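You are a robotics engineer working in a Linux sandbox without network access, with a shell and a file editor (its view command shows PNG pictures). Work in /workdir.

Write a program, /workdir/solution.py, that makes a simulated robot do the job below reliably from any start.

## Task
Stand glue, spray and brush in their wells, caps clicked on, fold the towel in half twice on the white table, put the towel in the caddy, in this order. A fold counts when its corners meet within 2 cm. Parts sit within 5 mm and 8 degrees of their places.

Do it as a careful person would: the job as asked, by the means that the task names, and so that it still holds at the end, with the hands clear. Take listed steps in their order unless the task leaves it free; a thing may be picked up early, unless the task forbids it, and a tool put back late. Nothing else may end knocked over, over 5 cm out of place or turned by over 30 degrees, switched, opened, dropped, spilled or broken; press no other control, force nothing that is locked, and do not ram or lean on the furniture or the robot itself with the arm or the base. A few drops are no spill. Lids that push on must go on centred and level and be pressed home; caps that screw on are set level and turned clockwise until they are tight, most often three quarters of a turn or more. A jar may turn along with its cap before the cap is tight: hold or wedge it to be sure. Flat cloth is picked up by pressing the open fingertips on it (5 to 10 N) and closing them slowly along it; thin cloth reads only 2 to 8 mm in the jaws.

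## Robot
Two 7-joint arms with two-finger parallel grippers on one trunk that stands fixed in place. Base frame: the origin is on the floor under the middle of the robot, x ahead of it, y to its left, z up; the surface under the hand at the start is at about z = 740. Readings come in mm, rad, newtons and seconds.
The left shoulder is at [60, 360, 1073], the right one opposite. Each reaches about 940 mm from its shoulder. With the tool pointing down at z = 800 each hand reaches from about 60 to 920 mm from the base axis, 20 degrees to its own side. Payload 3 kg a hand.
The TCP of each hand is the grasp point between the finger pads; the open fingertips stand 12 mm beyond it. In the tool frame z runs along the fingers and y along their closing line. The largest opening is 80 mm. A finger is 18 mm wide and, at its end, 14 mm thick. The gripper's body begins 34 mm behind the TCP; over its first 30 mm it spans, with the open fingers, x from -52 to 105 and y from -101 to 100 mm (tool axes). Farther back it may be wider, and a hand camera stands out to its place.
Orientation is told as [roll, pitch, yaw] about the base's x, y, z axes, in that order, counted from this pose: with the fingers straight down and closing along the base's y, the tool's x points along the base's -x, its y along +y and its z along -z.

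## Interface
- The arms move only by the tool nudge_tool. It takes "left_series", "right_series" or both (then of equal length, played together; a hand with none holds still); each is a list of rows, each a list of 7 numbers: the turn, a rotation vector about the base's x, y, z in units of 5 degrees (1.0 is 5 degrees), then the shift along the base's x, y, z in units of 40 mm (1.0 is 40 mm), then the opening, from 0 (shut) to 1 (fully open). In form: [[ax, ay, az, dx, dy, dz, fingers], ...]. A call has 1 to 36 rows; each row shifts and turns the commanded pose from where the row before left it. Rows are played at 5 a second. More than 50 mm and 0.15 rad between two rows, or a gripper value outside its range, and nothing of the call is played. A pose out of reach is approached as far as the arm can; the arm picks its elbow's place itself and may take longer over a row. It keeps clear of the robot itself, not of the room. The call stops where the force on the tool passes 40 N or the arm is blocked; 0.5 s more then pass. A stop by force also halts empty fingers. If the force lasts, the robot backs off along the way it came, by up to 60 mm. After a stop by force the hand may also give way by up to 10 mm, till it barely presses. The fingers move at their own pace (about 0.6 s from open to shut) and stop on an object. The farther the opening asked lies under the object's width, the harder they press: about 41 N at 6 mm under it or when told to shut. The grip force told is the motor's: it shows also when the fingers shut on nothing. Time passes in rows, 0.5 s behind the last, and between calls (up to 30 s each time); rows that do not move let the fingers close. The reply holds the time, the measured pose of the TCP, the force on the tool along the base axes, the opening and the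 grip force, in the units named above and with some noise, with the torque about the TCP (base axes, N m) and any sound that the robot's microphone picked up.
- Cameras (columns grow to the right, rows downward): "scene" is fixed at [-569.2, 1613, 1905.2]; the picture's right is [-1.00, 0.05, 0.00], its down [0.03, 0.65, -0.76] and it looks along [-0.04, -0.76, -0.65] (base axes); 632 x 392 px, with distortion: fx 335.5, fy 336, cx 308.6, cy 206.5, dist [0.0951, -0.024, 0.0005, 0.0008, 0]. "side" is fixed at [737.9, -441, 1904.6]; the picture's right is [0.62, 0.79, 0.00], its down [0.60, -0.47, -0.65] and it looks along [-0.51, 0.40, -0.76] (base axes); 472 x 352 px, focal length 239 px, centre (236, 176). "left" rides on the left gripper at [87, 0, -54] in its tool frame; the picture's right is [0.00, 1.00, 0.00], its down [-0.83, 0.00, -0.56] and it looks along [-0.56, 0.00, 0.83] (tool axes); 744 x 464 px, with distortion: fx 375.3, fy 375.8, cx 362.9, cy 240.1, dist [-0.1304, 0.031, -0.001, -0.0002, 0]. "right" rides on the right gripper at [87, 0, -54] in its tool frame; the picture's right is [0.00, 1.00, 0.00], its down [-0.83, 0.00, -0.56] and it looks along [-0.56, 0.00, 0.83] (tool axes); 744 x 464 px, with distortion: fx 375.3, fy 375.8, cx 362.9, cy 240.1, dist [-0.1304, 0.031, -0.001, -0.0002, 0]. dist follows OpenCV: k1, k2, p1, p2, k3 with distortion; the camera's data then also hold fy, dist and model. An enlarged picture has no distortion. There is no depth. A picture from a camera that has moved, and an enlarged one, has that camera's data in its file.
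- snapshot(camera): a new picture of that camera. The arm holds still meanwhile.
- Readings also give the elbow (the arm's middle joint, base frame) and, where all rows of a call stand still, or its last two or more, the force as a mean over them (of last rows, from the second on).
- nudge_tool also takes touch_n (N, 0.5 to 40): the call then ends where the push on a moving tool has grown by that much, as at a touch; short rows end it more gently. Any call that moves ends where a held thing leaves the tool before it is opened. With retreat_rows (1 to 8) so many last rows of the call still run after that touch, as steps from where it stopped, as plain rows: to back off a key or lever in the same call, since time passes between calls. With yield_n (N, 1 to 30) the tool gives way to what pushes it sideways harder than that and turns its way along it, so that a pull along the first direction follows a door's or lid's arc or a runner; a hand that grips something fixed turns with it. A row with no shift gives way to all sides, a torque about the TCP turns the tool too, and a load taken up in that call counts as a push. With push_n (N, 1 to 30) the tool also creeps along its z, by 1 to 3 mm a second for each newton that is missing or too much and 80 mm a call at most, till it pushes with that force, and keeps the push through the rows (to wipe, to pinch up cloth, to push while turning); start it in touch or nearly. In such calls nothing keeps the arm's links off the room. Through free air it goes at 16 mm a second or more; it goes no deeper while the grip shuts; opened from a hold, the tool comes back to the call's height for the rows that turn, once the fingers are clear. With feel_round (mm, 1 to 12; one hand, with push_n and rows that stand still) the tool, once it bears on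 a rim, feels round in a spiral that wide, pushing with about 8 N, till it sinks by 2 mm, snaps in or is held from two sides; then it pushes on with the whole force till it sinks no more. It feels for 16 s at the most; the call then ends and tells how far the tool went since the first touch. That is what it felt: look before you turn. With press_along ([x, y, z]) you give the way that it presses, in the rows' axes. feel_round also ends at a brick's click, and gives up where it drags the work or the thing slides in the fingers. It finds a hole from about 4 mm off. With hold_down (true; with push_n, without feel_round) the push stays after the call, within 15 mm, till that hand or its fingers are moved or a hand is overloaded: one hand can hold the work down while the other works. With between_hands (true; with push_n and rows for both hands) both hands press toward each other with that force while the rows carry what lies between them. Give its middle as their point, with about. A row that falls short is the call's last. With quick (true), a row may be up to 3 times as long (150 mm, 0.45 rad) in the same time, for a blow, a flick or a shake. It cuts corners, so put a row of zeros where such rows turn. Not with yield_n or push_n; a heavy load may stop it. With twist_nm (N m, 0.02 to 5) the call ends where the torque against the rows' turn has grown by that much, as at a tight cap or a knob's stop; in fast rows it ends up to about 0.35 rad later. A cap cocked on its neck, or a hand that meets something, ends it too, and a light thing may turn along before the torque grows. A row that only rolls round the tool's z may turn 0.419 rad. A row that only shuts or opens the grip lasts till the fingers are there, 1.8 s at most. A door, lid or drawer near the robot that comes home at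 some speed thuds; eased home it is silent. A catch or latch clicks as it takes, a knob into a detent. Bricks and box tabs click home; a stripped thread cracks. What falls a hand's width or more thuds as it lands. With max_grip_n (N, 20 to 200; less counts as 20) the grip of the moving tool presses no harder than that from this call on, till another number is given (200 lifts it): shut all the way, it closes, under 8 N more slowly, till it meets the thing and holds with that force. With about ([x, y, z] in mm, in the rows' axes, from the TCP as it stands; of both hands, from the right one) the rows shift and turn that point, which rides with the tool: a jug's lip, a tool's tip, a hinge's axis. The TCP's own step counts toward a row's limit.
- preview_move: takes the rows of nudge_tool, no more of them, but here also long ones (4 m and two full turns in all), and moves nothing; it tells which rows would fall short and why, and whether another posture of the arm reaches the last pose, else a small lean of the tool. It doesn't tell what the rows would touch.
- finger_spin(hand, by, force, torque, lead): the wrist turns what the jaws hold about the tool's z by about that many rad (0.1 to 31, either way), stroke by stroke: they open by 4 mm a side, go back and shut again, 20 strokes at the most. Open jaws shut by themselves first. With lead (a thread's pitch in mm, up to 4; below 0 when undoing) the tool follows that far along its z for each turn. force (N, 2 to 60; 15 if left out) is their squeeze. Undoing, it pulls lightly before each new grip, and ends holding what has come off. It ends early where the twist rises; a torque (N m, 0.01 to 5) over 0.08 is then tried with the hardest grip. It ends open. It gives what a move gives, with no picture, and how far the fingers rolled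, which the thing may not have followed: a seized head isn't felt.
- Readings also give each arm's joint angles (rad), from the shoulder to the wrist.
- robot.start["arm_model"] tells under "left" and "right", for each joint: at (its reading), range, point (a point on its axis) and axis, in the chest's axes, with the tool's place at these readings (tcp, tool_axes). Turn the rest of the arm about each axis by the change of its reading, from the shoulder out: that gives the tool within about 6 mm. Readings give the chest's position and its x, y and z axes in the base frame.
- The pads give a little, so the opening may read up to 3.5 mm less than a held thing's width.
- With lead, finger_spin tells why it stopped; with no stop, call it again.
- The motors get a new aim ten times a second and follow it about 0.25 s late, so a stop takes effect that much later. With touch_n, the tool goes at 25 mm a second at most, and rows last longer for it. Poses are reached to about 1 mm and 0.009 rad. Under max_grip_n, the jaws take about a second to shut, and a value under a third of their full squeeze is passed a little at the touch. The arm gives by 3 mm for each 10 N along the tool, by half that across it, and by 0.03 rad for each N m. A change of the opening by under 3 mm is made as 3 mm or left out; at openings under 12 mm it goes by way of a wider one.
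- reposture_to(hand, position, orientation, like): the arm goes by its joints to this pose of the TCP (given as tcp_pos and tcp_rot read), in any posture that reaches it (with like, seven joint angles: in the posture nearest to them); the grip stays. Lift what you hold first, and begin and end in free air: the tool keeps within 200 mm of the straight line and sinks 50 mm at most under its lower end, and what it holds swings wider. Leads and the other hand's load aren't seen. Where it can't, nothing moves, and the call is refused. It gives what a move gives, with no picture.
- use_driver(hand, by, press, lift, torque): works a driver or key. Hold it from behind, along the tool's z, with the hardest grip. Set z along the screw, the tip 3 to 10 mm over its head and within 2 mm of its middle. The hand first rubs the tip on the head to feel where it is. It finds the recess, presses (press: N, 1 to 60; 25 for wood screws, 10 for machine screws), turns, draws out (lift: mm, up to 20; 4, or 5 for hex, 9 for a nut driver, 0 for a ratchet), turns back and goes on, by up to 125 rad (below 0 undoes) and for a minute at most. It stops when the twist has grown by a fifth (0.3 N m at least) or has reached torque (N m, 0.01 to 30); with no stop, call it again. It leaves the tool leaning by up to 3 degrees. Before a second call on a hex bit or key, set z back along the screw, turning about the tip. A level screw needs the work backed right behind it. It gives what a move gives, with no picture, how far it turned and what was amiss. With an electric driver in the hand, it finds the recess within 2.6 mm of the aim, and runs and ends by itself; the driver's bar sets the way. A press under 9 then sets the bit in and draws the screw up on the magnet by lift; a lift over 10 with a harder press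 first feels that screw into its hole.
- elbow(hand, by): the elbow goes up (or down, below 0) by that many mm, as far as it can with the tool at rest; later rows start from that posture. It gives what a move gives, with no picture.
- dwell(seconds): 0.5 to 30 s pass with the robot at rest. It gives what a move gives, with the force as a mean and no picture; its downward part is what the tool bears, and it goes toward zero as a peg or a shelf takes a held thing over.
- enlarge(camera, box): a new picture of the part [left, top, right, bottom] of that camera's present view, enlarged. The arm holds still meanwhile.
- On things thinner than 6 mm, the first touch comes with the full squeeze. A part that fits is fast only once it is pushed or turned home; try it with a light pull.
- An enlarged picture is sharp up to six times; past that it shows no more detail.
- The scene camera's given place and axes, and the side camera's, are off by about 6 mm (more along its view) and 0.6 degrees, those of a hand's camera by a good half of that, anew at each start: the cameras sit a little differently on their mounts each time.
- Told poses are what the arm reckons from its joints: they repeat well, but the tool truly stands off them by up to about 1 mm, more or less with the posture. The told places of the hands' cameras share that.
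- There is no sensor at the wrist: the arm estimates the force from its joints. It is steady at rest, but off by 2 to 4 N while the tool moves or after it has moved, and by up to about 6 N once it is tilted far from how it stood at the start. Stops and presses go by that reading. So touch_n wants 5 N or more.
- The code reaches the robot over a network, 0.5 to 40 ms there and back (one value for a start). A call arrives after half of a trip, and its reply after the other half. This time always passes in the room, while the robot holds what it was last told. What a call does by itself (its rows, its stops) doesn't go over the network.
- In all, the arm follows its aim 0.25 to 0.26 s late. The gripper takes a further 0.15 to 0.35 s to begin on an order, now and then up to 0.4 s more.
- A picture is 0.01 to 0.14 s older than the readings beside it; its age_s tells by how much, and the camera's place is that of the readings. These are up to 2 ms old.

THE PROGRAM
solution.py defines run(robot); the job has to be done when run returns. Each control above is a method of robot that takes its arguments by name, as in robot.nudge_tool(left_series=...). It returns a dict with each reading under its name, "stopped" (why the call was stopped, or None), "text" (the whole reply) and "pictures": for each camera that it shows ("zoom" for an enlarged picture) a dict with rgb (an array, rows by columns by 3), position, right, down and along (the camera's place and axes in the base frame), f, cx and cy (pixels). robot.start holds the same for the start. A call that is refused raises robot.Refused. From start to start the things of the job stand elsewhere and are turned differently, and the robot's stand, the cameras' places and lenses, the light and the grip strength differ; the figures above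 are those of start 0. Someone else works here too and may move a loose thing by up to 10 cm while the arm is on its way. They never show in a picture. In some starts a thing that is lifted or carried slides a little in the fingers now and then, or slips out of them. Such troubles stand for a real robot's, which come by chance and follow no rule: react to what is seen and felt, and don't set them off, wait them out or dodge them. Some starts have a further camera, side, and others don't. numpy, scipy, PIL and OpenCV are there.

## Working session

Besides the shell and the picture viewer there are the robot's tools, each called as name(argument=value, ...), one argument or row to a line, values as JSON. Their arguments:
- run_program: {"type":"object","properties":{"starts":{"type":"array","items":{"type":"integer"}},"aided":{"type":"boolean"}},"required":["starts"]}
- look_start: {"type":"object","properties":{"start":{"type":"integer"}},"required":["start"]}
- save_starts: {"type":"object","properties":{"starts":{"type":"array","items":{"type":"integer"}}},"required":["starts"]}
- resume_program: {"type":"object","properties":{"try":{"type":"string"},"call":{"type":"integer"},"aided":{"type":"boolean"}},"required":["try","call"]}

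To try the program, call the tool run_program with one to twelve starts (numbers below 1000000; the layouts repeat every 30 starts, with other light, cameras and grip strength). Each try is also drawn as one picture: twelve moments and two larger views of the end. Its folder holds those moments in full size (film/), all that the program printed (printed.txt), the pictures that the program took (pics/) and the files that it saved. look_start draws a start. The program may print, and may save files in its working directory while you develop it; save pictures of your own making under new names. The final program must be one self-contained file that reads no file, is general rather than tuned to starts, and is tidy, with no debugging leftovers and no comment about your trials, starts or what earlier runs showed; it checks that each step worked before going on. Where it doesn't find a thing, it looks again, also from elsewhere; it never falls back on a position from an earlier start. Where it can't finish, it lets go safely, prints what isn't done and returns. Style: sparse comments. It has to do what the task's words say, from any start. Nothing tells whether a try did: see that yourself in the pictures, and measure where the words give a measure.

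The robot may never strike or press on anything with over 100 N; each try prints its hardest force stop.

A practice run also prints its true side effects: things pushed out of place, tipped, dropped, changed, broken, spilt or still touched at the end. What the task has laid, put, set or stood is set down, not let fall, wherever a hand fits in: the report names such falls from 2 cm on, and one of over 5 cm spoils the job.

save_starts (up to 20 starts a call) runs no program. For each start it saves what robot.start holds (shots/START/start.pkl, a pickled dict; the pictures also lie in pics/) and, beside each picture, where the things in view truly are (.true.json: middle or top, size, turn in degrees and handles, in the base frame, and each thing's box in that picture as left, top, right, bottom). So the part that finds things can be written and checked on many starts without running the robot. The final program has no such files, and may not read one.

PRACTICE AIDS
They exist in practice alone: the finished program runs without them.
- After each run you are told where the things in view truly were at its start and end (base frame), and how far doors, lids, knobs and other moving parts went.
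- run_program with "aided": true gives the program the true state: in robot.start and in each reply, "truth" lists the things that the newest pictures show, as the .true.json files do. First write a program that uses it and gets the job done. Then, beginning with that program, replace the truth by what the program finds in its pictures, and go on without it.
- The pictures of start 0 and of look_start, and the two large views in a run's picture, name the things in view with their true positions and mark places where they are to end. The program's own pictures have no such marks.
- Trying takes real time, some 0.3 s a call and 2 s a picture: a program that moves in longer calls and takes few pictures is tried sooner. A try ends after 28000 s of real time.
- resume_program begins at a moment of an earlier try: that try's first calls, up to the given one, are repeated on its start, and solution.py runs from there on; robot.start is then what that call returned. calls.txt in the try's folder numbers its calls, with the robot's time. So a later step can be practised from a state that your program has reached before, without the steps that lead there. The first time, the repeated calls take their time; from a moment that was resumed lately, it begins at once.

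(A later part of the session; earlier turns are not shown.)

```bash
cd /workdir; wc -l src/*.py dev/*.py | tail -80; cat src/a_base.py
```

```text
   254 src/a_base.py
   155 src/b_view.py
   312 src/c_things.py
   123 src/d_bench.py
   326 src/e_stow.py
   341 src/f_towel.py
    48 src/g_fold.py
    22 dev/an33.py
    15 dev/an33b.py
    35 dev/base0.py
    56 dev/cal0.py
    55 dev/dbg.py
    14 dev/e1.py
     7 dev/e10.py
    21 dev/e11.py
    18 dev/e12.py
     4 dev/e13.py
    22 dev/e14.py
    17 dev/e15.py
    25 dev/e16.py
    27 dev/e17.py
    20 dev/e18.py
    25 dev/e19.py
    23 dev/e2.py
    24 dev/e20.py
    11 dev/e21.py
     7 dev/e22.py
    20 dev/e23.py
    25 dev/e24.py
    25 dev/e25.py
    13 dev/e26.py
    23 dev/e27.py
    13 dev/e28.py
     4 dev/e29.py
    20 dev/e3.py
    29 dev/e30.py
    26 dev/e31.py
    15 dev/e32.py
    20 dev/e33.py
    16 dev/e34.py
    17 dev/e35.py
    16 dev/e36.py
    16 dev/e37.py
     7 dev/e38.py
    16 dev/e39.py
    21 dev/e4.py
    24 dev/e40.py
    16 dev/e40b.py
    13 dev/e41.py
    16 dev/e42.py
    21 dev/e43.py
    24 dev/e44.py
    24 dev/e45.py
     4 dev/e46.py
    22 dev/e5.py
    53 dev/e6.py
    16 dev/e7.py
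   147 dev/e8.py
    28 dev/e9.py
    61 dev/fit0.py
    24 dev/fit1.py
    31 dev/fit2.py
    60 dev/fit3.py
    38 dev/hf.py
    10 dev/layout.py
    30 dev/layout2.py
    35 dev/lib.py
    20 dev/lint.py
    15 dev/mont.py
    13 dev/rect.py
    13 dev/sm.py
    15 dev/t1.py
    14 dev/tips.py
    14 dev/tops.py
     9 dev/tops2.py
    14 dev/truth0.py
    31 dev/tw.py
    72 dev/tw2.py
  3276 total
"""Stow glue, spray and brush in the caddy, fold the towel twice and lay it in the tray."""
import functools
import itertools
import math
import re

import cv2
import numpy as np
from scipy import ndimage
from scipy.optimize import least_squares
from scipy.spatial import cKDTree
from scipy.spatial.transform import Rotation

HANDS = ("left", "right")
SIDE = {"left": 1.0, "right": -1.0}
OTHER = {"left": "right", "right": "left"}
DOWN = np.diag([-1.0, 1.0, -1.0])
UP = np.array([0.0, 0.0, 1.0])
TABLE = 740.0
TIP = 12.0
FULL = 80.0
LENS = np.array([87.0, 0.0, -54.0])


class Failed(Exception):
    """A step that could not be brought about."""


# ---------------------------------------------------------------- geometry

def vec(*v):
    return np.array(v, float)


def norm(v):
    return float(np.linalg.norm(v))


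def unit(v):
    return np.asarray(v, float) / max(norm(v), 1e-9)


def at(p, z):
    return vec(p[0], p[1], z)


def heading(v):
    return math.degrees(math.atan2(v[1], v[0]))


def toward(degrees):
    return vec(math.cos(math.radians(degrees)), math.sin(math.radians(degrees)), 0)


def wrap(degrees, period=360.0):
    return (degrees + period / 2) % period - period / 2


def turn(axis, degrees):
    return Rotation.from_rotvec(unit(axis) * degrees, degrees=True).as_matrix()


def tool(yaw=0.0, tilt=0.0, roll=0.0):
    """Tool axes; a positive tilt swings the fingers toward the camera's side."""
    return Rotation.from_euler("xyz", [roll, tilt, yaw], degrees=True).as_matrix() @ DOWN


def twist(a, b):
    return Rotation.from_matrix(b @ a.T).as_rotvec()


def spun(rotvec):
    return Rotation.from_rotvec(rotvec).as_matrix()


def shoulder(h):
    return vec(60, 360 * SIDE[h], 1073)


def angles(h, p, axes):
    """Yaw, tilt and roll of a tool, the yaw counted within the range of that hand's wrist."""
    roll, tilt, yaw = Rotation.from_matrix(axes @ DOWN).as_euler("xyz", degrees=True)
    middle = heading(p - shoulder(h)) - 45 * SIDE[h]
    return vec(middle + wrap(yaw - middle), tilt, roll)


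def stretch(h, p, axes):
    """How far the wrist has to be from the shoulder for this pose."""
    flange = p - 210 * axes[:, 2] - shoulder(h)
    along = flange @ axes[:, 2]
    return math.hypot(norm(flange - along * axes[:, 2]) - 88, along)


def within_reach(h, p, axes):
    middle = heading(p - shoulder(h)) - 45 * SIDE[h]
    return 218 < stretch(h, p, axes) < 692 and abs(angles(h, p, axes)[0] - middle) < 155


def sweep(h, start, end, count=None):
    """Poses that lead from one pose to another the way round that the wrist allows."""
    a, b = angles(h, *start), angles(h, *end)
    count = count or max(1, math.ceil(max(abs(b - a)) / 40))
    return [(start[0] + f * (end[0] - start[0]), tool(*(a + f * (b - a)))) for f in np.linspace(0, 1, count + 1)[1:]]


def climb(score, start, steps, rounds):
    """Pattern search for the best score; the steps are halved after each round."""
    best, top = vec(*start), score(vec(*start))
    for moves in (np.diag(steps) / 2 ** k for k in range(rounds)):
        for _ in range(12):
            value, trial = max(((score(best + m), best + m) for m in (*moves, *-moves)), key=lambda t: t[0])
            if value <= top:
                break
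            top, best = value, trial
    return best, top


# ---------------------------------------------------------------- motion

class Rig:
    """Absolute, straight moves on top of the robot's relative rows."""

    def __init__(self, robot):
        self.robot = robot
        self.read = robot.start
        self.aim, self.clicks = {}, 0
        self.jaw = {h: min(FULL, self.width(h)) for h in HANDS}
        self.cameras = {}
        for h in HANDS:
            self.sync(h)

    def pos(self, h):
        return vec(*self.read[h + "_tcp_pos"])

    def axes(self, h):
        return Rotation.from_euler("xyz", self.read[h + "_tcp_rot"]).as_matrix() @ DOWN

    def pose(self, h):
        return self.pos(h), self.axes(h)

    def width(self, h):
        return float(self.read[h + "_gripper_width"])

    def force(self, h):
        return vec(*self.read[h + "_wrist_force"])

    def joints(self, h):
        return vec(*self.read[h + "_joint angles"])

    def sync(self, h):
        self.aim[h] = self.pose(h)

    def call(self, name, **args):
        reply = getattr(self.robot, name)(**args)
        if "left_tcp_pos" in reply:
            self.read = reply
        self.clicks += len(re.findall("heard:.*(?:snap|click)", reply["text"]))
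        return reply

    def rows(self, legs, speed, spin):
        """Rows for legs of the form {hand: (position, axes, opening)}; None keeps a value."""
        hands = [h for h in HANDS if any(h in leg for leg in legs)]
        state = {h: (*self.aim[h], self.jaw[h]) for h in hands}
        rows = {h: [] for h in hands}
        for leg in legs:
            count, goal = leg.get("rows", 1), {}
            for h in hands:
                wish = (*leg.get(h, ()), None, None, None)
                goal[h] = tuple(old if new is None else new for old, new in zip(state[h], wish))
                count = max(count, math.ceil(norm(goal[h][0] - state[h][0]) * 5 / leg.get("speed", speed) - 1e-6),
                            math.ceil(norm(twist(state[h][1], goal[h][1])) / spin - 1e-6))
            for h in hands:
                step = [*np.degrees(twist(state[h][1], goal[h][1])) / (5 * count),
                        *(goal[h][0] - state[h][0]) / (40 * count)]
                jaws = np.linspace(state[h][2], goal[h][2], count + 1)[1:] if leg.get("slow") else [goal[h][2]] * count
                rows[h] += [[*map(float, step), float(np.clip(j / FULL, 0, 1))] for j in jaws]
            state = goal
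        return rows

    def play(self, legs, speed=230.0, spin=0.145, **options):
        """Runs the legs; returns why they were stopped, or None."""
        rows = self.rows(legs, speed, spin)
        total = len(next(iter(rows.values())))
        size = math.ceil(total / math.ceil(total / 36))
        for first in range(0, total, size):
            part = {h: r[first:first + size] for h, r in rows.items()}
            reply = self.call("nudge_tool", **{h + "_series": r for h, r in part.items()}, **options)
            stop = reply["stopped"] or ("out of reach" if "hand out of reach" in reply["text"] else None)
            last = re.search(r"stopped in row (\d+)", reply["text"])
            for h, r in part.items():
                p, axes = self.aim[h]
                for row in r:
                    p = p + 40 * vec(*row[3:6])
                    axes = Rotation.from_rotvec(5 * vec(*row[:3]), degrees=True).as_matrix() @ axes
                self.aim[h] = (p, axes)
                self.jaw[h] = FULL * r[min(int(last[1]) if last else 36, len(r)) - 1][6]
                if norm(p - self.pos(h)) > 8 and not stop and "push_n" not in options: log('NOTE desync', h, (p - self.pos(h)).round())  #D
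                if stop or "push_n" in options or norm(p - self.pos(h)) > 8:
                    self.sync(h)
            if stop:
                return stop
        return None

    def move(self, h, p=None, axes=None, jaw=None, **options):
        return self.play([{h: (p, axes, jaw)}], **options)

    def shift(self, h, by, **options):
        return self.move(h, self.aim[h][0] + by, **options)

    def grip(self, h, jaw, **options):
        self.play([{h: (None, None, jaw)}], **options)
        return self.width(h)

    def wait(self, seconds):
        self.call("dwell", seconds=seconds)

    def can(self, legs):
        """Whether the arms could play the legs."""
        rows = self.rows(legs, 1e5, 10)
        try:
            return "every row is in reach" in self.call("preview_move", **{h + "_series": r for h, r in rows.items()})["text"]
        except self.robot.Refused:
            return False

    def reaches(self, h, poses):
        return self.can([{h: pose} for pose in poses])

    def route(self, h, start, end, height):
        """Up to a height, across and down."""
        over = [(at(p, max(p[2], height)), axes) for p, axes in (start, end)]
        poses = [over[0], *sweep(h, *over), end]
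        return [b for a, b in zip([start, *poses], poses) if norm(a[0] - b[0]) + norm(twist(a[1], b[1])) > 1e-4] or [end]

    def travel(self, h, p, axes, jaw=None, height=910.0, **options):
        legs = [{h: pose} for pose in self.route(h, self.aim[h], (p, axes), height)]
        legs[min(1, len(legs) - 1)][h] += (jaw,)
        stop = self.play(legs, **options)
        if stop:
            self.shift(h, 30 * UP, speed=60)
            raise Failed(f"the {h} hand was stopped on its way: {stop}")

    def glide(self, poses):
        """Legs that take the hands to their poses together, each in a straight line."""
        return [dict(zip(poses, step)) for step in zip(*(sweep(h, self.aim[h], poses[h], 4) for h in poses))]

    def park(self, h):
        self.travel(h, vec(330, 560 * SIDE[h], 1020), tool(), FULL)

    def look(self, h):
        self.wait(0.5)
        view = View(self.call("snapshot", camera=h)["pictures"][h])
        if h not in self.cameras:
            self.cameras[h] = Camera(view, *self.pose(h))
        return self.cameras[h].placed(view, *self.pose(h), self.width(h))
```

```bash
cd /workdir; cat src/b_view.py; cat src/c_things.py
```

```text
# ---------------------------------------------------------------- pictures

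class View:
    """A picture with its camera model."""

    def __init__(self, picture):
        self.rgb = np.ascontiguousarray(picture["rgb"][..., :3], dtype=np.uint8)
        self.eye = vec(*picture["position"])
        self.axes = Rotation.from_matrix(np.array([picture[k] for k in ("right", "down", "along")]).T).as_matrix()
        self.lens = np.array([[picture["f"], 0, picture["cx"]], [0, picture.get("fy", picture["f"]), picture["cy"]], [0, 0, 1]])
        self.dist = vec(*picture.get("dist", [0] * 5))
        self.open = np.ones(self.rgb.shape[:2], bool)
        self.image = balanced(self.rgb)
        self.tones = tones(self.image)

    def project(self, points):
        q = (np.asarray(points, float) - self.eye) @ self.axes
        depth = np.maximum(q[..., 2], 1e-3)
        x, y = np.clip(q[..., 0] / depth, -2, 2), np.clip(q[..., 1] / depth, -2, 2)
        k1, k2, p1, p2, k3 = self.dist
        r = x * x + y * y
        gain = 1 + r * (k1 + r * (k2 + r * k3))
        u = x * gain + 2 * p1 * x * y + p2 * (r + 2 * x * x)
        v = y * gain + p1 * (r + 2 * y * y) + 2 * p2 * x * y
        return np.stack([self.lens[0, 0] * u + self.lens[0, 2], self.lens[1, 1] * v + self.lens[1, 2]], -1)

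    def rays(self, pixels):
        pixels = np.asarray(pixels, float).reshape(-1, 1, 2)
        flat = cv2.undistortPointsIter(pixels, self.lens, self.dist, None, None, (cv2.TERM_CRITERIA_COUNT, 20, 0))
        return np.c_[flat.reshape(-1, 2), np.ones(len(flat))] @ self.axes.T

    def on_level(self, pixels, z):
        rays = self.rays(pixels)
        return self.eye + rays * ((z - self.eye[2]) / rays[:, 2:])

    def sample(self, image, points, outside=0):
        uv = self.project(points).astype(np.float32)
        return cv2.remap(image, uv[..., 0], uv[..., 1], cv2.INTER_LINEAR, borderValue=outside)

    def edges(self, pixels, normals, reach, hidden=None, rising=False):
        """The sharpest edge near each pixel along its normal, and whether there is one."""
        steps = np.arange(-reach - 2, reach + 2.01, 0.25)
        grid = (pixels[:, None] + normals[:, None] * steps[:, None]).astype(np.float32)
        profile = cv2.remap(np.sqrt(self.image), grid[..., 0], grid[..., 1], cv2.INTER_CUBIC)
        slope = 4 * ndimage.gaussian_filter1d(profile, 3, axis=1, order=1)[:, 8:-8]
        sharp = slope.sum(2) / 3 ** 0.5 if rising else np.linalg.norm(slope, axis=2)
        best = sharp.argmax(1)
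        clear = (self.open if hidden is None else self.open & ~hidden).astype(np.uint8)
        seen = cv2.remap(clear, grid[..., 0], grid[..., 1], cv2.INTER_NEAREST).all(1)
        found = seen & (best > 0) & (best < sharp.shape[1] - 1) & (sharp.max(1) > 0.025)
        return pixels + normals * steps[8:-8][best][:, None], found, seen


class Camera:
    """A hand camera, whose true seat on the gripper is found from the outline of the open pads."""

    PADS = np.array([(6.7, s * (40 + d), 11.4, 0, -1) for s in (-1, 1) for d in (2, 3.5, 5, 6.5, 8)]
                    + [(x, s * 40, z, -s, 0) for s in (-1, 1)
                       for x, z in ((-4.4, 11.4), (-5.6, 10.9), (-6.5, 10.2), (-7.1, 9.2), (-7.6, 8.1))])
    SPREAD = vec(2.2, 2.2, 4.2, 0.0035, 0.0035, 0.0035)

    def __init__(self, view, p, axes):
        self.told, self.errors = ((view.eye - p) @ axes, axes.T @ view.axes), []

    def seat(self, view, error, p=np.zeros(3), axes=np.eye(3)):
        eye, own = self.told
        view.eye, view.axes = p + axes @ (eye + own @ error[:3]), axes @ own @ spun(error[3:])
        return view

    def calibrate(self, view):
        light, normals = np.log(view.image.max(2) + 0.05), self.PADS[:, 3:]

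        def pads(q):
            return self.seat(view, q * self.SPREAD).project(self.PADS[:, :3])

        def contrast(q):
            inner, outer = (ndimage.map_coordinates(light, (pads(q) + d * normals).T[::-1], order=1) for d in (-5, 5))
            return np.minimum(outer - inner, 0.5).sum() - 0.5 * np.sum(inner > -0.7) - 0.05 * q @ q

        q = max((0.8 * vec(*q, 0, 0, 0) for q in itertools.product(range(-5, 6), repeat=3)), key=contrast)
        for reach in (8, 4):
            edges, found, _ = view.edges(pads(q), normals, reach, rising=True)

            def misfit(z):
                return np.sum((pads(z) - edges) * normals, 1)[found]

            q = least_squares(lambda z: np.r_[2 * np.arcsinh(misfit(z)), z], q).x
        if np.sum(abs(misfit(q)) < 0.8) >= 18:
            self.errors.append(q * self.SPREAD)

    def placed(self, view, p, axes, opening):
        """The view from where the camera truly is, with the fingers masked."""
        if opening > FULL - 1 and len(self.errors) < 3:
            self.calibrate(view)
        self.seat(view, np.median(self.errors or [np.zeros(6)], axis=0), p, axes)
        half = max(opening / 2 - 2.5, 0)
        (left, v), (right, _) = view.project(p + np.array([[11, -half, 13], [11, half, 13]]) @ axes.T).astype(int)
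        view.open[max(v - 4, 0):, :left + 1] = view.open[max(v - 4, 0):, right:] = False
        return view


class Chart:
    """A level grid on the table: rows run along x, columns along y."""

    def __init__(self, low, high, cell):
        self.low, self.cell = vec(*low[:2]), cell
        self.x, self.y = np.meshgrid(np.arange(low[0], high[0], cell), np.arange(low[1], high[1], cell), indexing="ij")

    def points(self, z):
        return np.dstack([self.x, self.y, np.full(self.x.shape, z)])

    def place(self, contour):
        return self.low + self.cell * np.asarray(contour, float).reshape(-1, 2)[:, ::-1]

    def index(self, places):
        return np.round((np.asarray(places)[..., :2] - self.low) / self.cell).astype(int)


def balanced(rgb):
    """The picture with its bright, dull parts (the table) made neutral grey of level 1."""
    image = rgb.astype(np.float32)
    top, low = image.max(2), image.min(2)
    dull = (top - low < 0.3 * top) & (top < 250)
    if dull.sum() < 500:
        return image / 160
    bright = dull & (top >= np.percentile(top[dull], 55))
    return image / np.median(image[bright], axis=0)


def tones(image):
    """Masks of the colours that matter."""
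    r, g, b = np.moveaxis(cv2.GaussianBlur(image, (0, 0), 0.7), -1, 0) + 0.01
    top, low = np.maximum.reduce([r, g, b]), np.minimum.reduce([r, g, b])
    return {
        "blue": (b > 1.45 * r) & (b > 1.2 * g) & (g > 1.1 * r),
        "purple": (r > 1.06 * g) & (b > 1.35 * g) & (b > 1.1 * r),
        "green": (g > 1.5 * r) & (g > 0.95 * b),
        "red": (r > 1.9 * g) & (r > 1.6 * b) & (g < 1.2 * b),
        "yellow": (g > 1.3 * b) & (g > 0.55 * r) & (g < 1.1 * r),
        "orange": (b < 0.62 * r) & (g < 0.74 * r) & (g - b > 0.05 * r),
        "white": (low > 0.72 * top) & (top > 0.3),
    }


def blobs(mask, least):
    count, labels, stats, _ = cv2.connectedComponentsWithStats(mask.astype(np.uint8), connectivity=4)
    order = sorted(range(1, count), key=lambda k: -stats[k, cv2.CC_STAT_AREA])
    return [labels == k for k in order if stats[k, cv2.CC_STAT_AREA] >= least]


def outline(mask):
    contours, _ = cv2.findContours(mask.astype(np.uint8), cv2.RETR_EXTERNAL, cv2.CHAIN_APPROX_NONE)
    return max(contours, key=len).reshape(-1, 2)


# ---------------------------------------------------------------- the caddy

FLOOR, RIM, BLOCK = 744.0, 762.0, 772.0
WELLS = {"glue": (-70.0, 143.0, 13.5), "spray": (0.0, 143.0, 17.0), "brush": (70.0, 143.0, 10.4)}


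def caddy_edges():
    """Points on the caddy's upper edges, their dark-to-bright normals, and which belong to wells."""
    rays = np.array([toward(a) for a in range(0, 360, 9)])
    points = [vec(x, y, BLOCK) + r * rays for x, y, r in WELLS.values()]
    normals = [rays] * 3
    sides = [((-100, 170, BLOCK), (100, 170, BLOCK), 90, 30), ((-100, -107, RIM), (100, -107, RIM), -90, 20)]
    for s, out in ((1, 0), (-1, 180)):
        sides += [((110 * s, 112, BLOCK), (110 * s, 164, BLOCK), out, 10), ((107 * s, -100, RIM), (107 * s, 90, RIM), out, 20)]
    for a, b, out, count in sides:
        points.append(np.linspace(a, b, count))
        normals.append(np.tile(toward(out), (count, 1)))
    points = np.vstack(points)
    return points, np.vstack(normals), np.arange(len(points)) < 3 * len(rays)


class Caddy:
    """The caddy at x, y (the middle of its tray) and yaw."""

    POINTS, NORMALS, IN_WELL = caddy_edges()

    def __init__(self, pose):
        self.pose, self.origin, self.axes = vec(*pose), at(pose, 0), turn(UP, pose[2])
        self.normals = self.NORMALS @ self.axes.T

    def place(self, local):
        return np.asarray(local, float) @ self.axes.T + self.origin

    def local(self, points):
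        return (points - self.origin) @ self.axes

    def well(self, name):
        return self.place((*WELLS[name][:2], FLOOR))

    def level(self, points, margin=0.0):
        """Height of the caddy or the table under the points."""
        x, y, _ = np.moveaxis(self.local(points), -1, 0)
        inside = (abs(x) < 110 + margin) & (abs(y - 30) < 140 + margin)
        return np.select([~inside, y > 106 - margin, np.maximum(abs(x), abs(y)) > 104 - margin], [TABLE, BLOCK, RIM], FLOOR)

    def points(self, view):
        """The edges that show against their background: of a side that faces the camera, that is its foot."""
        points = self.place(self.POINTS)
        points[~self.IN_WELL & (np.sum((view.eye - points) * self.normals, 1) > 0), 2] = TABLE
        return points

    def contrast(self, view, light, gap):
        """How well the outer edges show, and how well those of the wells do."""
        rise = [view.sample(light, (self.points(view) + d * self.normals)[None], np.nan)[0] for d in (-gap, gap)]
        rise = np.nan_to_num(np.clip(rise[1] - rise[0], -0.2, 0.7))
        return float(rise[~self.IN_WELL].mean()), float(rise[self.IN_WELL].mean())

    def snapped(self, view):
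        """The pose nearby that suits this picture best, as a first guess for its edges."""
        light = np.where(view.open, np.log(view.image.mean(2) + 0.05), np.nan).astype(np.float32)
        pose = self.pose
        for gap, steps in ((8, (4, 4, 2)), (4, (2, 2, 1)), (2, (1, 1, 0.5))):
            pose, _ = climb(lambda q: np.dot(Caddy(q).contrast(view, light, gap), (1, 0.3)), pose, steps, 2)
        return Caddy(pose), Caddy(pose).contrast(view, light, 3)

    def observe(self, view, reach, hidden):
        points = self.points(view)
        pixels = view.project(points)
        along = view.project(points + np.cross(UP, self.normals)) - pixels
        normals = along[:, ::-1] * (1, -1) / (np.linalg.norm(along, axis=1, keepdims=True) + 1e-9)
        normals *= np.sign(np.sum(normals * (view.project(points + self.normals) - pixels), 1))[:, None]
        return normals, *view.edges(pixels, normals, reach, hidden, rising=True)

    def fitted(self, view, hidden, used, moves, reaches):
        """The caddy moved to fit some of its edges, with how many of them fit and how many could."""
        caddy = self
        for reach in reaches:
            normals, edges, found, seen = caddy.observe(view, reach, hidden)

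            def misfit(q):
                return np.sum((view.project(Caddy(caddy.pose + q @ moves).points(view)) - edges) * normals, 1)[found & used]

            q = least_squares(lambda q: np.r_[misfit(q), q], np.zeros(len(moves)), loss="soft_l1", f_scale=0.2 * reach).x
            good, caddy = np.sum(abs(misfit(q)) < 1.3), Caddy(caddy.pose + q @ moves)
        log('  caddy', good, np.sum(seen & used), caddy.pose.round(1))  #D
        return caddy, good, np.sum(seen & used)

    def refined(self, view):
        """The caddy as this picture has it, or None if it isn't about here."""
        caddy, good, most = self.snapped(view)[0].fitted(view, None, ~self.IN_WELL, 10 * np.eye(3), (5, 3, 2))
        return caddy if good > max(30, 0.55 * most) else None

    def centred(self, view, name, hidden):
        """The caddy shifted so that one well fits a close picture, or None if the well isn't there."""
        own = np.arange(len(self.POINTS)) // 40 == list(WELLS).index(name)
        caddy, good, most = self.fitted(view, hidden, own, 3 * np.eye(3)[:2], (8, 4, 2))
        return caddy if good >= max(10, 0.6 * most) else None


def find_caddy(view, last=None):
    """The empty wells tell which way round it stands; once they are taken, its last pose does."""
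    chart = Chart((100, -700), (950, 800), 2.0)
    blue = view.sample((view.tones["blue"] & view.open).astype(np.uint8), chart.points(RIM))
    for blob in blobs(cv2.morphologyEx(blue, cv2.MORPH_CLOSE, np.ones((5, 5))), 4000)[:2]:
        middle, _, angle = cv2.minAreaRect(chart.place(outline(blob)).astype(np.float32))
        guesses = [Caddy((*(middle - 30 * toward(yaw + 90)[:2]), yaw)) for yaw in angle + np.arange(0, 360, 90)
                   if last is None or abs(wrap(yaw - last.pose[2])) <= 90]
        caddy, (outer, wells) = max((guess.snapped(view) for guess in guesses), key=lambda t: sum(t[1]))
        log('  find', round(outer, 2), round(wells, 2), caddy.pose.round())  #D
        if outer > 0.3 and (last or wells > 0.2):
            return caddy
    return None


# ---------------------------------------------------------------- loose things

def drum(radius, low, high):
    return np.array([at(radius * toward(a), z) for z in (low, high) for a in range(0, 360, 10)])


def slab(width, depth, low, high):
    return np.array(list(itertools.product((-width / 2, width / 2), (-depth / 2, depth / 2), (low, high))), float)


# Convex parts stacked along z from the foot; the longest one gives a thing its colour.
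PARTS = {
    "glue": [("white", drum(13, 1.4, 8.2)), ("purple", drum(13.35, 8.2, 61.5)), ("white", drum(13, 61.5, 64)),
             ("white", drum(10.6, 64, 77)), ("white", drum(9, 77, 83.5))],
    "spray": [("white", drum(16.5, 1.4, 8)), ("green", drum(16.85, 8, 65.4)), ("white", drum(16.5, 65.4, 70)),
              ("white", drum(13.5, 70, 81.4)), ("white", drum(7, 81.4, 96))],
    "brush": [("red", slab(15, 15.2, 0, 75)), ("red", slab(15.2, 29.6, 75, 86.7)), ("yellow", slab(11.5, 26.5, 86.7, 103))],
    "glue cap": [("purple", drum(13, 0, 26.8))],
    "spray cap": [("green", drum(16.4, 0, 32))],
}
SHOULDERS = {"glue": 64.0, "spray": 70.0}


class Thing:
    """A loose thing with its foot at p; the third of its axes runs up through it."""

    def __init__(self, name, p, axes=None, parts=None):
        self.name, self.p, self.axes = name, p, np.eye(3) if axes is None else axes
        self.parts = parts or PARTS[name]
        self.colour, body = max(self.parts, key=lambda part: np.ptp(part[1][:, 2]))
        self.radius, self.middle = body[:, 1].max(), body[:, 2].mean()
        self.height = self.parts[-1][1][:, 2].max()

    def place(self, local):
        return np.asarray(local, float) @ self.axes.T + self.p

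    def lean(self):
        return math.degrees(math.acos(np.clip(self.axes[2, 2], -1, 1)))

    def moved(self, by, pivot):
        spin = spun(by[3:])
        return Thing(self.name, pivot + by[:3] + spin @ (self.p - pivot), spin @ self.axes, self.parts)

    def carried(self, start, end):
        """Where it is once the hand that holds it has gone from one pose to another."""
        return self.moved(np.r_[end[0] - start[0], twist(start[1], end[1])], start[0])

    def discs(self):
        """Level discs (x, y, top, radius) that cover it from above."""
        rows = []
        for _, corners in self.parts:
            radius = np.hypot(corners[:, 0], corners[:, 1]).max()
            for z in np.linspace(corners[:, 2].min(), corners[:, 2].max(), 2 + int(np.ptp(corners[:, 2]) / 8)):
                rows.append([*self.place((0, 0, z)) + UP * radius * math.sin(math.radians(self.lean())), radius])
        return np.array(rows)

    def hulls(self, view):
        """Colour, corners and their pixels for each part's outline, from the farthest part to the nearest."""
        eye = (view.eye - self.p) @ self.axes[:, 2]
        hulls = []
        for colour, corners in sorted(self.parts, key=lambda part: -max(part[1][:, 2].min() - eye, eye - part[1][:, 2].max())):
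            pixels = view.project(self.place(corners))
            keep = cv2.convexHull(pixels.astype(np.float32), returnPoints=False)[:, 0]
            hulls.append((colour, corners[keep], pixels[keep]))
        return hulls

    def paint(self, view, hulls=None):
        """Each pixel's part, counted from 1 in the order of the hulls."""
        canvas = np.zeros(view.open.shape, np.uint8)
        for k, (_, _, pixels) in enumerate(hulls or self.hulls(view)):
            cv2.fillConvexPoly(canvas, np.round(16 * pixels).astype(np.int32), k + 1, shift=4)
        return canvas

    def match(self, view, hidden):
        """How many pixels speak for this pose, less those against it, and how many could."""
        hulls = self.hulls(view)
        canvas = self.paint(view, hulls)
        u, v, w, h = cv2.boundingRect(canvas)
        box = np.s_[v:v + h, u:u + w]
        canvas = canvas[box] * (view.open[box] & ~hidden[box])
        score = most = 0.0
        # A glossy label loses its colour when it is seen along its length.
        facing = norm(np.cross(unit(view.eye - self.place((0, 0, self.middle))), self.axes[:, 2]))
        sure = np.clip(2.5 * facing - 0.6, 0.1, 1) if self.name in ("glue", "spray") else 1.0
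        for k, (colour, _, _) in enumerate(hulls):
            hits = view.tones[colour][box][canvas == k + 1]
            gain, loss = {"white": (0.5, 0.7), "yellow": (1.0, 0.3)}.get(colour, (1.0, sure))
            score += gain * hits.sum() - loss * (~hits).sum()
            most += gain * (hits.sum() + min(loss / gain, 1) * (~hits).sum())
        return score, most

    def contour(self, view):
        """Own points, pixels and outward normals along the visible borders between colours."""
        hulls = self.hulls(view)
        canvas = self.paint(view, hulls)
        colours = np.array([""] + [hull[0] for hull in hulls])
        points, normals = [], []
        for k, (colour, corners, pixels) in enumerate(hulls):
            for a, b, pa, pb in zip(corners, np.roll(corners, -1, 0), pixels, np.roll(pixels, -1, 0)):
                count = max(1, round(norm(pb - pa) / 4))
                normal = unit((pb - pa)[::-1] * (1, -1))
                normal *= np.sign(normal @ (pa - pixels.mean(0)))
                for f in (np.arange(count) + 0.5) / count:
                    inner, outer = (np.round(pa + f * (pb - pa) + d * normal).astype(int)[::-1] for d in (-1.5, 2))
                    if all((0 <= i).all() and (i < canvas.shape).all() for i in (inner, outer)):
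                        beside = canvas[tuple(outer)]
                        if canvas[tuple(inner)] == k + 1 and beside <= k and colours[beside] != colour:
                            points.append(a + f * (b - a))
                            normals.append(normal)
        return np.reshape(points, (-1, 3)), np.reshape(normals, (-1, 2))

    def refined(self, view, moves, pivot, hidden=None, span=(-1, 200)):
        """The pose that fits the edges within a span of its height; each of the moves is a likely shift and turn."""
        q = np.zeros(len(moves))
        for reach in (5, 3, 2):
            now = self.moved(q @ moves, pivot)
            points, normals = now.contour(view)
            within = (points[:, 2] > span[0]) & (points[:, 2] < span[1])
            if within.sum() < 8:
                break
            points, normals = points[within], normals[within]
            edges, found, _ = view.edges(view.project(now.place(points)), normals, reach, hidden)
            weight = 2 * math.sqrt(15 / max(found.sum(), 15))

            def misfit(z):
                pixels = view.project(self.moved(z @ moves, pivot).place(points))
                return np.r_[weight * np.arcsinh(np.sum((pixels - edges) * normals, 1)[found]), z]

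            q = least_squares(misfit, q).x
        return self.moved(q @ moves, pivot)


def agreement(thing, views, hidden):
    score, most = np.sum([thing.match(view, mask) for view, mask in zip(views, hidden)], 0)
    return score / max(most, 150)


def covered(view, things):
    mask = np.zeros(view.open.shape, np.uint8)
    for thing in things:
        mask |= thing.paint(view)
    return cv2.dilate(mask, np.ones((5, 5))) > 0


def stowed(name, caddy, capped=False, yaw=0.0):
    """What shows of a thing that stands in its well."""
    parts = [(colour, np.maximum(corners, (-99, -99, BLOCK - FLOOR))) for colour, corners in PARTS[name]
             if corners[:, 2].max() > BLOCK - FLOOR and not (capped and corners[:, 2].max() > SHOULDERS[name])]
    if capped:
        parts += [(colour, corners + SHOULDERS[name] * UP) for colour, corners in PARTS[name + " cap"]]
    return Thing(name, caddy.well(name), turn(UP, yaw), parts)


def resting(name, caddy, q):
    """A thing with its coloured middle over q: upright, or with its top toward q[2], lifted by q[3] and raised by q[4]."""
    thing = Thing(name, at(q, 0))
    ground = float(caddy.level(thing.p))
    if len(q) == 2:
        sunk = name in WELLS and any(norm(at(caddy.well(w), 0) - thing.p) < 6 for w in WELLS)
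        return Thing(name, at(q, FLOOR if sunk else ground))
    lift, pitch = (*q, 0, 0)[3:5]
    across = np.cross(toward(q[2]), UP)
    axes = turn(across, pitch) @ np.column_stack([UP, across, toward(q[2])])
    ground = FLOOR if ground == RIM or len(q) > 3 else ground
    return Thing(name, at(q, ground + lift + thing.radius) - thing.middle * axes[:, 2], axes)


def find_thing(name, views, caddy, others):
    """The resting pose that suits the views best, or None."""
    hidden = [covered(view, others) for view in views]
    model = Thing(name, np.zeros(3))

    def score(q):
        thing = resting(name, caddy, q)
        return sum(thing.match(view, mask)[0] for view, mask in zip(views, hidden))

    starts = []
    for view, mask in zip(views, hidden):
        for blob, ground in itertools.product(blobs(view.tones[model.colour] & view.open & ~mask, 120)[:5], (FLOOR, BLOCK)):
            pixel = np.argwhere(blob).mean(0)[::-1]
            upright, flat = (view.on_level(pixel, ground + z)[0] for z in (model.middle, model.radius))
            if norm(flat[:2] - caddy.pose[:2]) < 550 and (ground == FLOOR or caddy.level(flat, 25) > FLOOR):
                along = max(range(0, 360, 15), key=lambda a: score([*flat[:2], a]))
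                for a in (along, along + 180):
                    starts.append(max(([*(flat + d * toward(a))[:2], a] for d in range(-20, 21, 5)), key=score))
                starts += [upright[:2]] * (name != "brush")
    fits = [climb(score, q, (4, 4, 10)[:len(q)], 3) for q in sorted(starts, key=score)[-6:]]
    if not fits:
        return None
    q, value = max(fits, key=lambda fit: fit[1] * (1.04 if len(fit[0]) == 2 else 1))
    if len(views) > 1 and agreement(resting(name, caddy, q), views, hidden) < 0.7:
        propped = [(*fit[0], lift, pitch) for fit in fits if len(fit[0]) == 3 for lift in (5, 15, 28) for pitch in (-25, 0, 25, 55)]
        for start in sorted(propped, key=score)[-3:]:
            q, value = max((q, value), (lambda fit: (fit[0], fit[1] / 1.12))(climb(score, start, (4, 4, 10, 4, 10), 3)), key=lambda fit: fit[1])
    thing = resting(name, caddy, q)
    return thing if agreement(thing, views, hidden) > 0.45 else None
```

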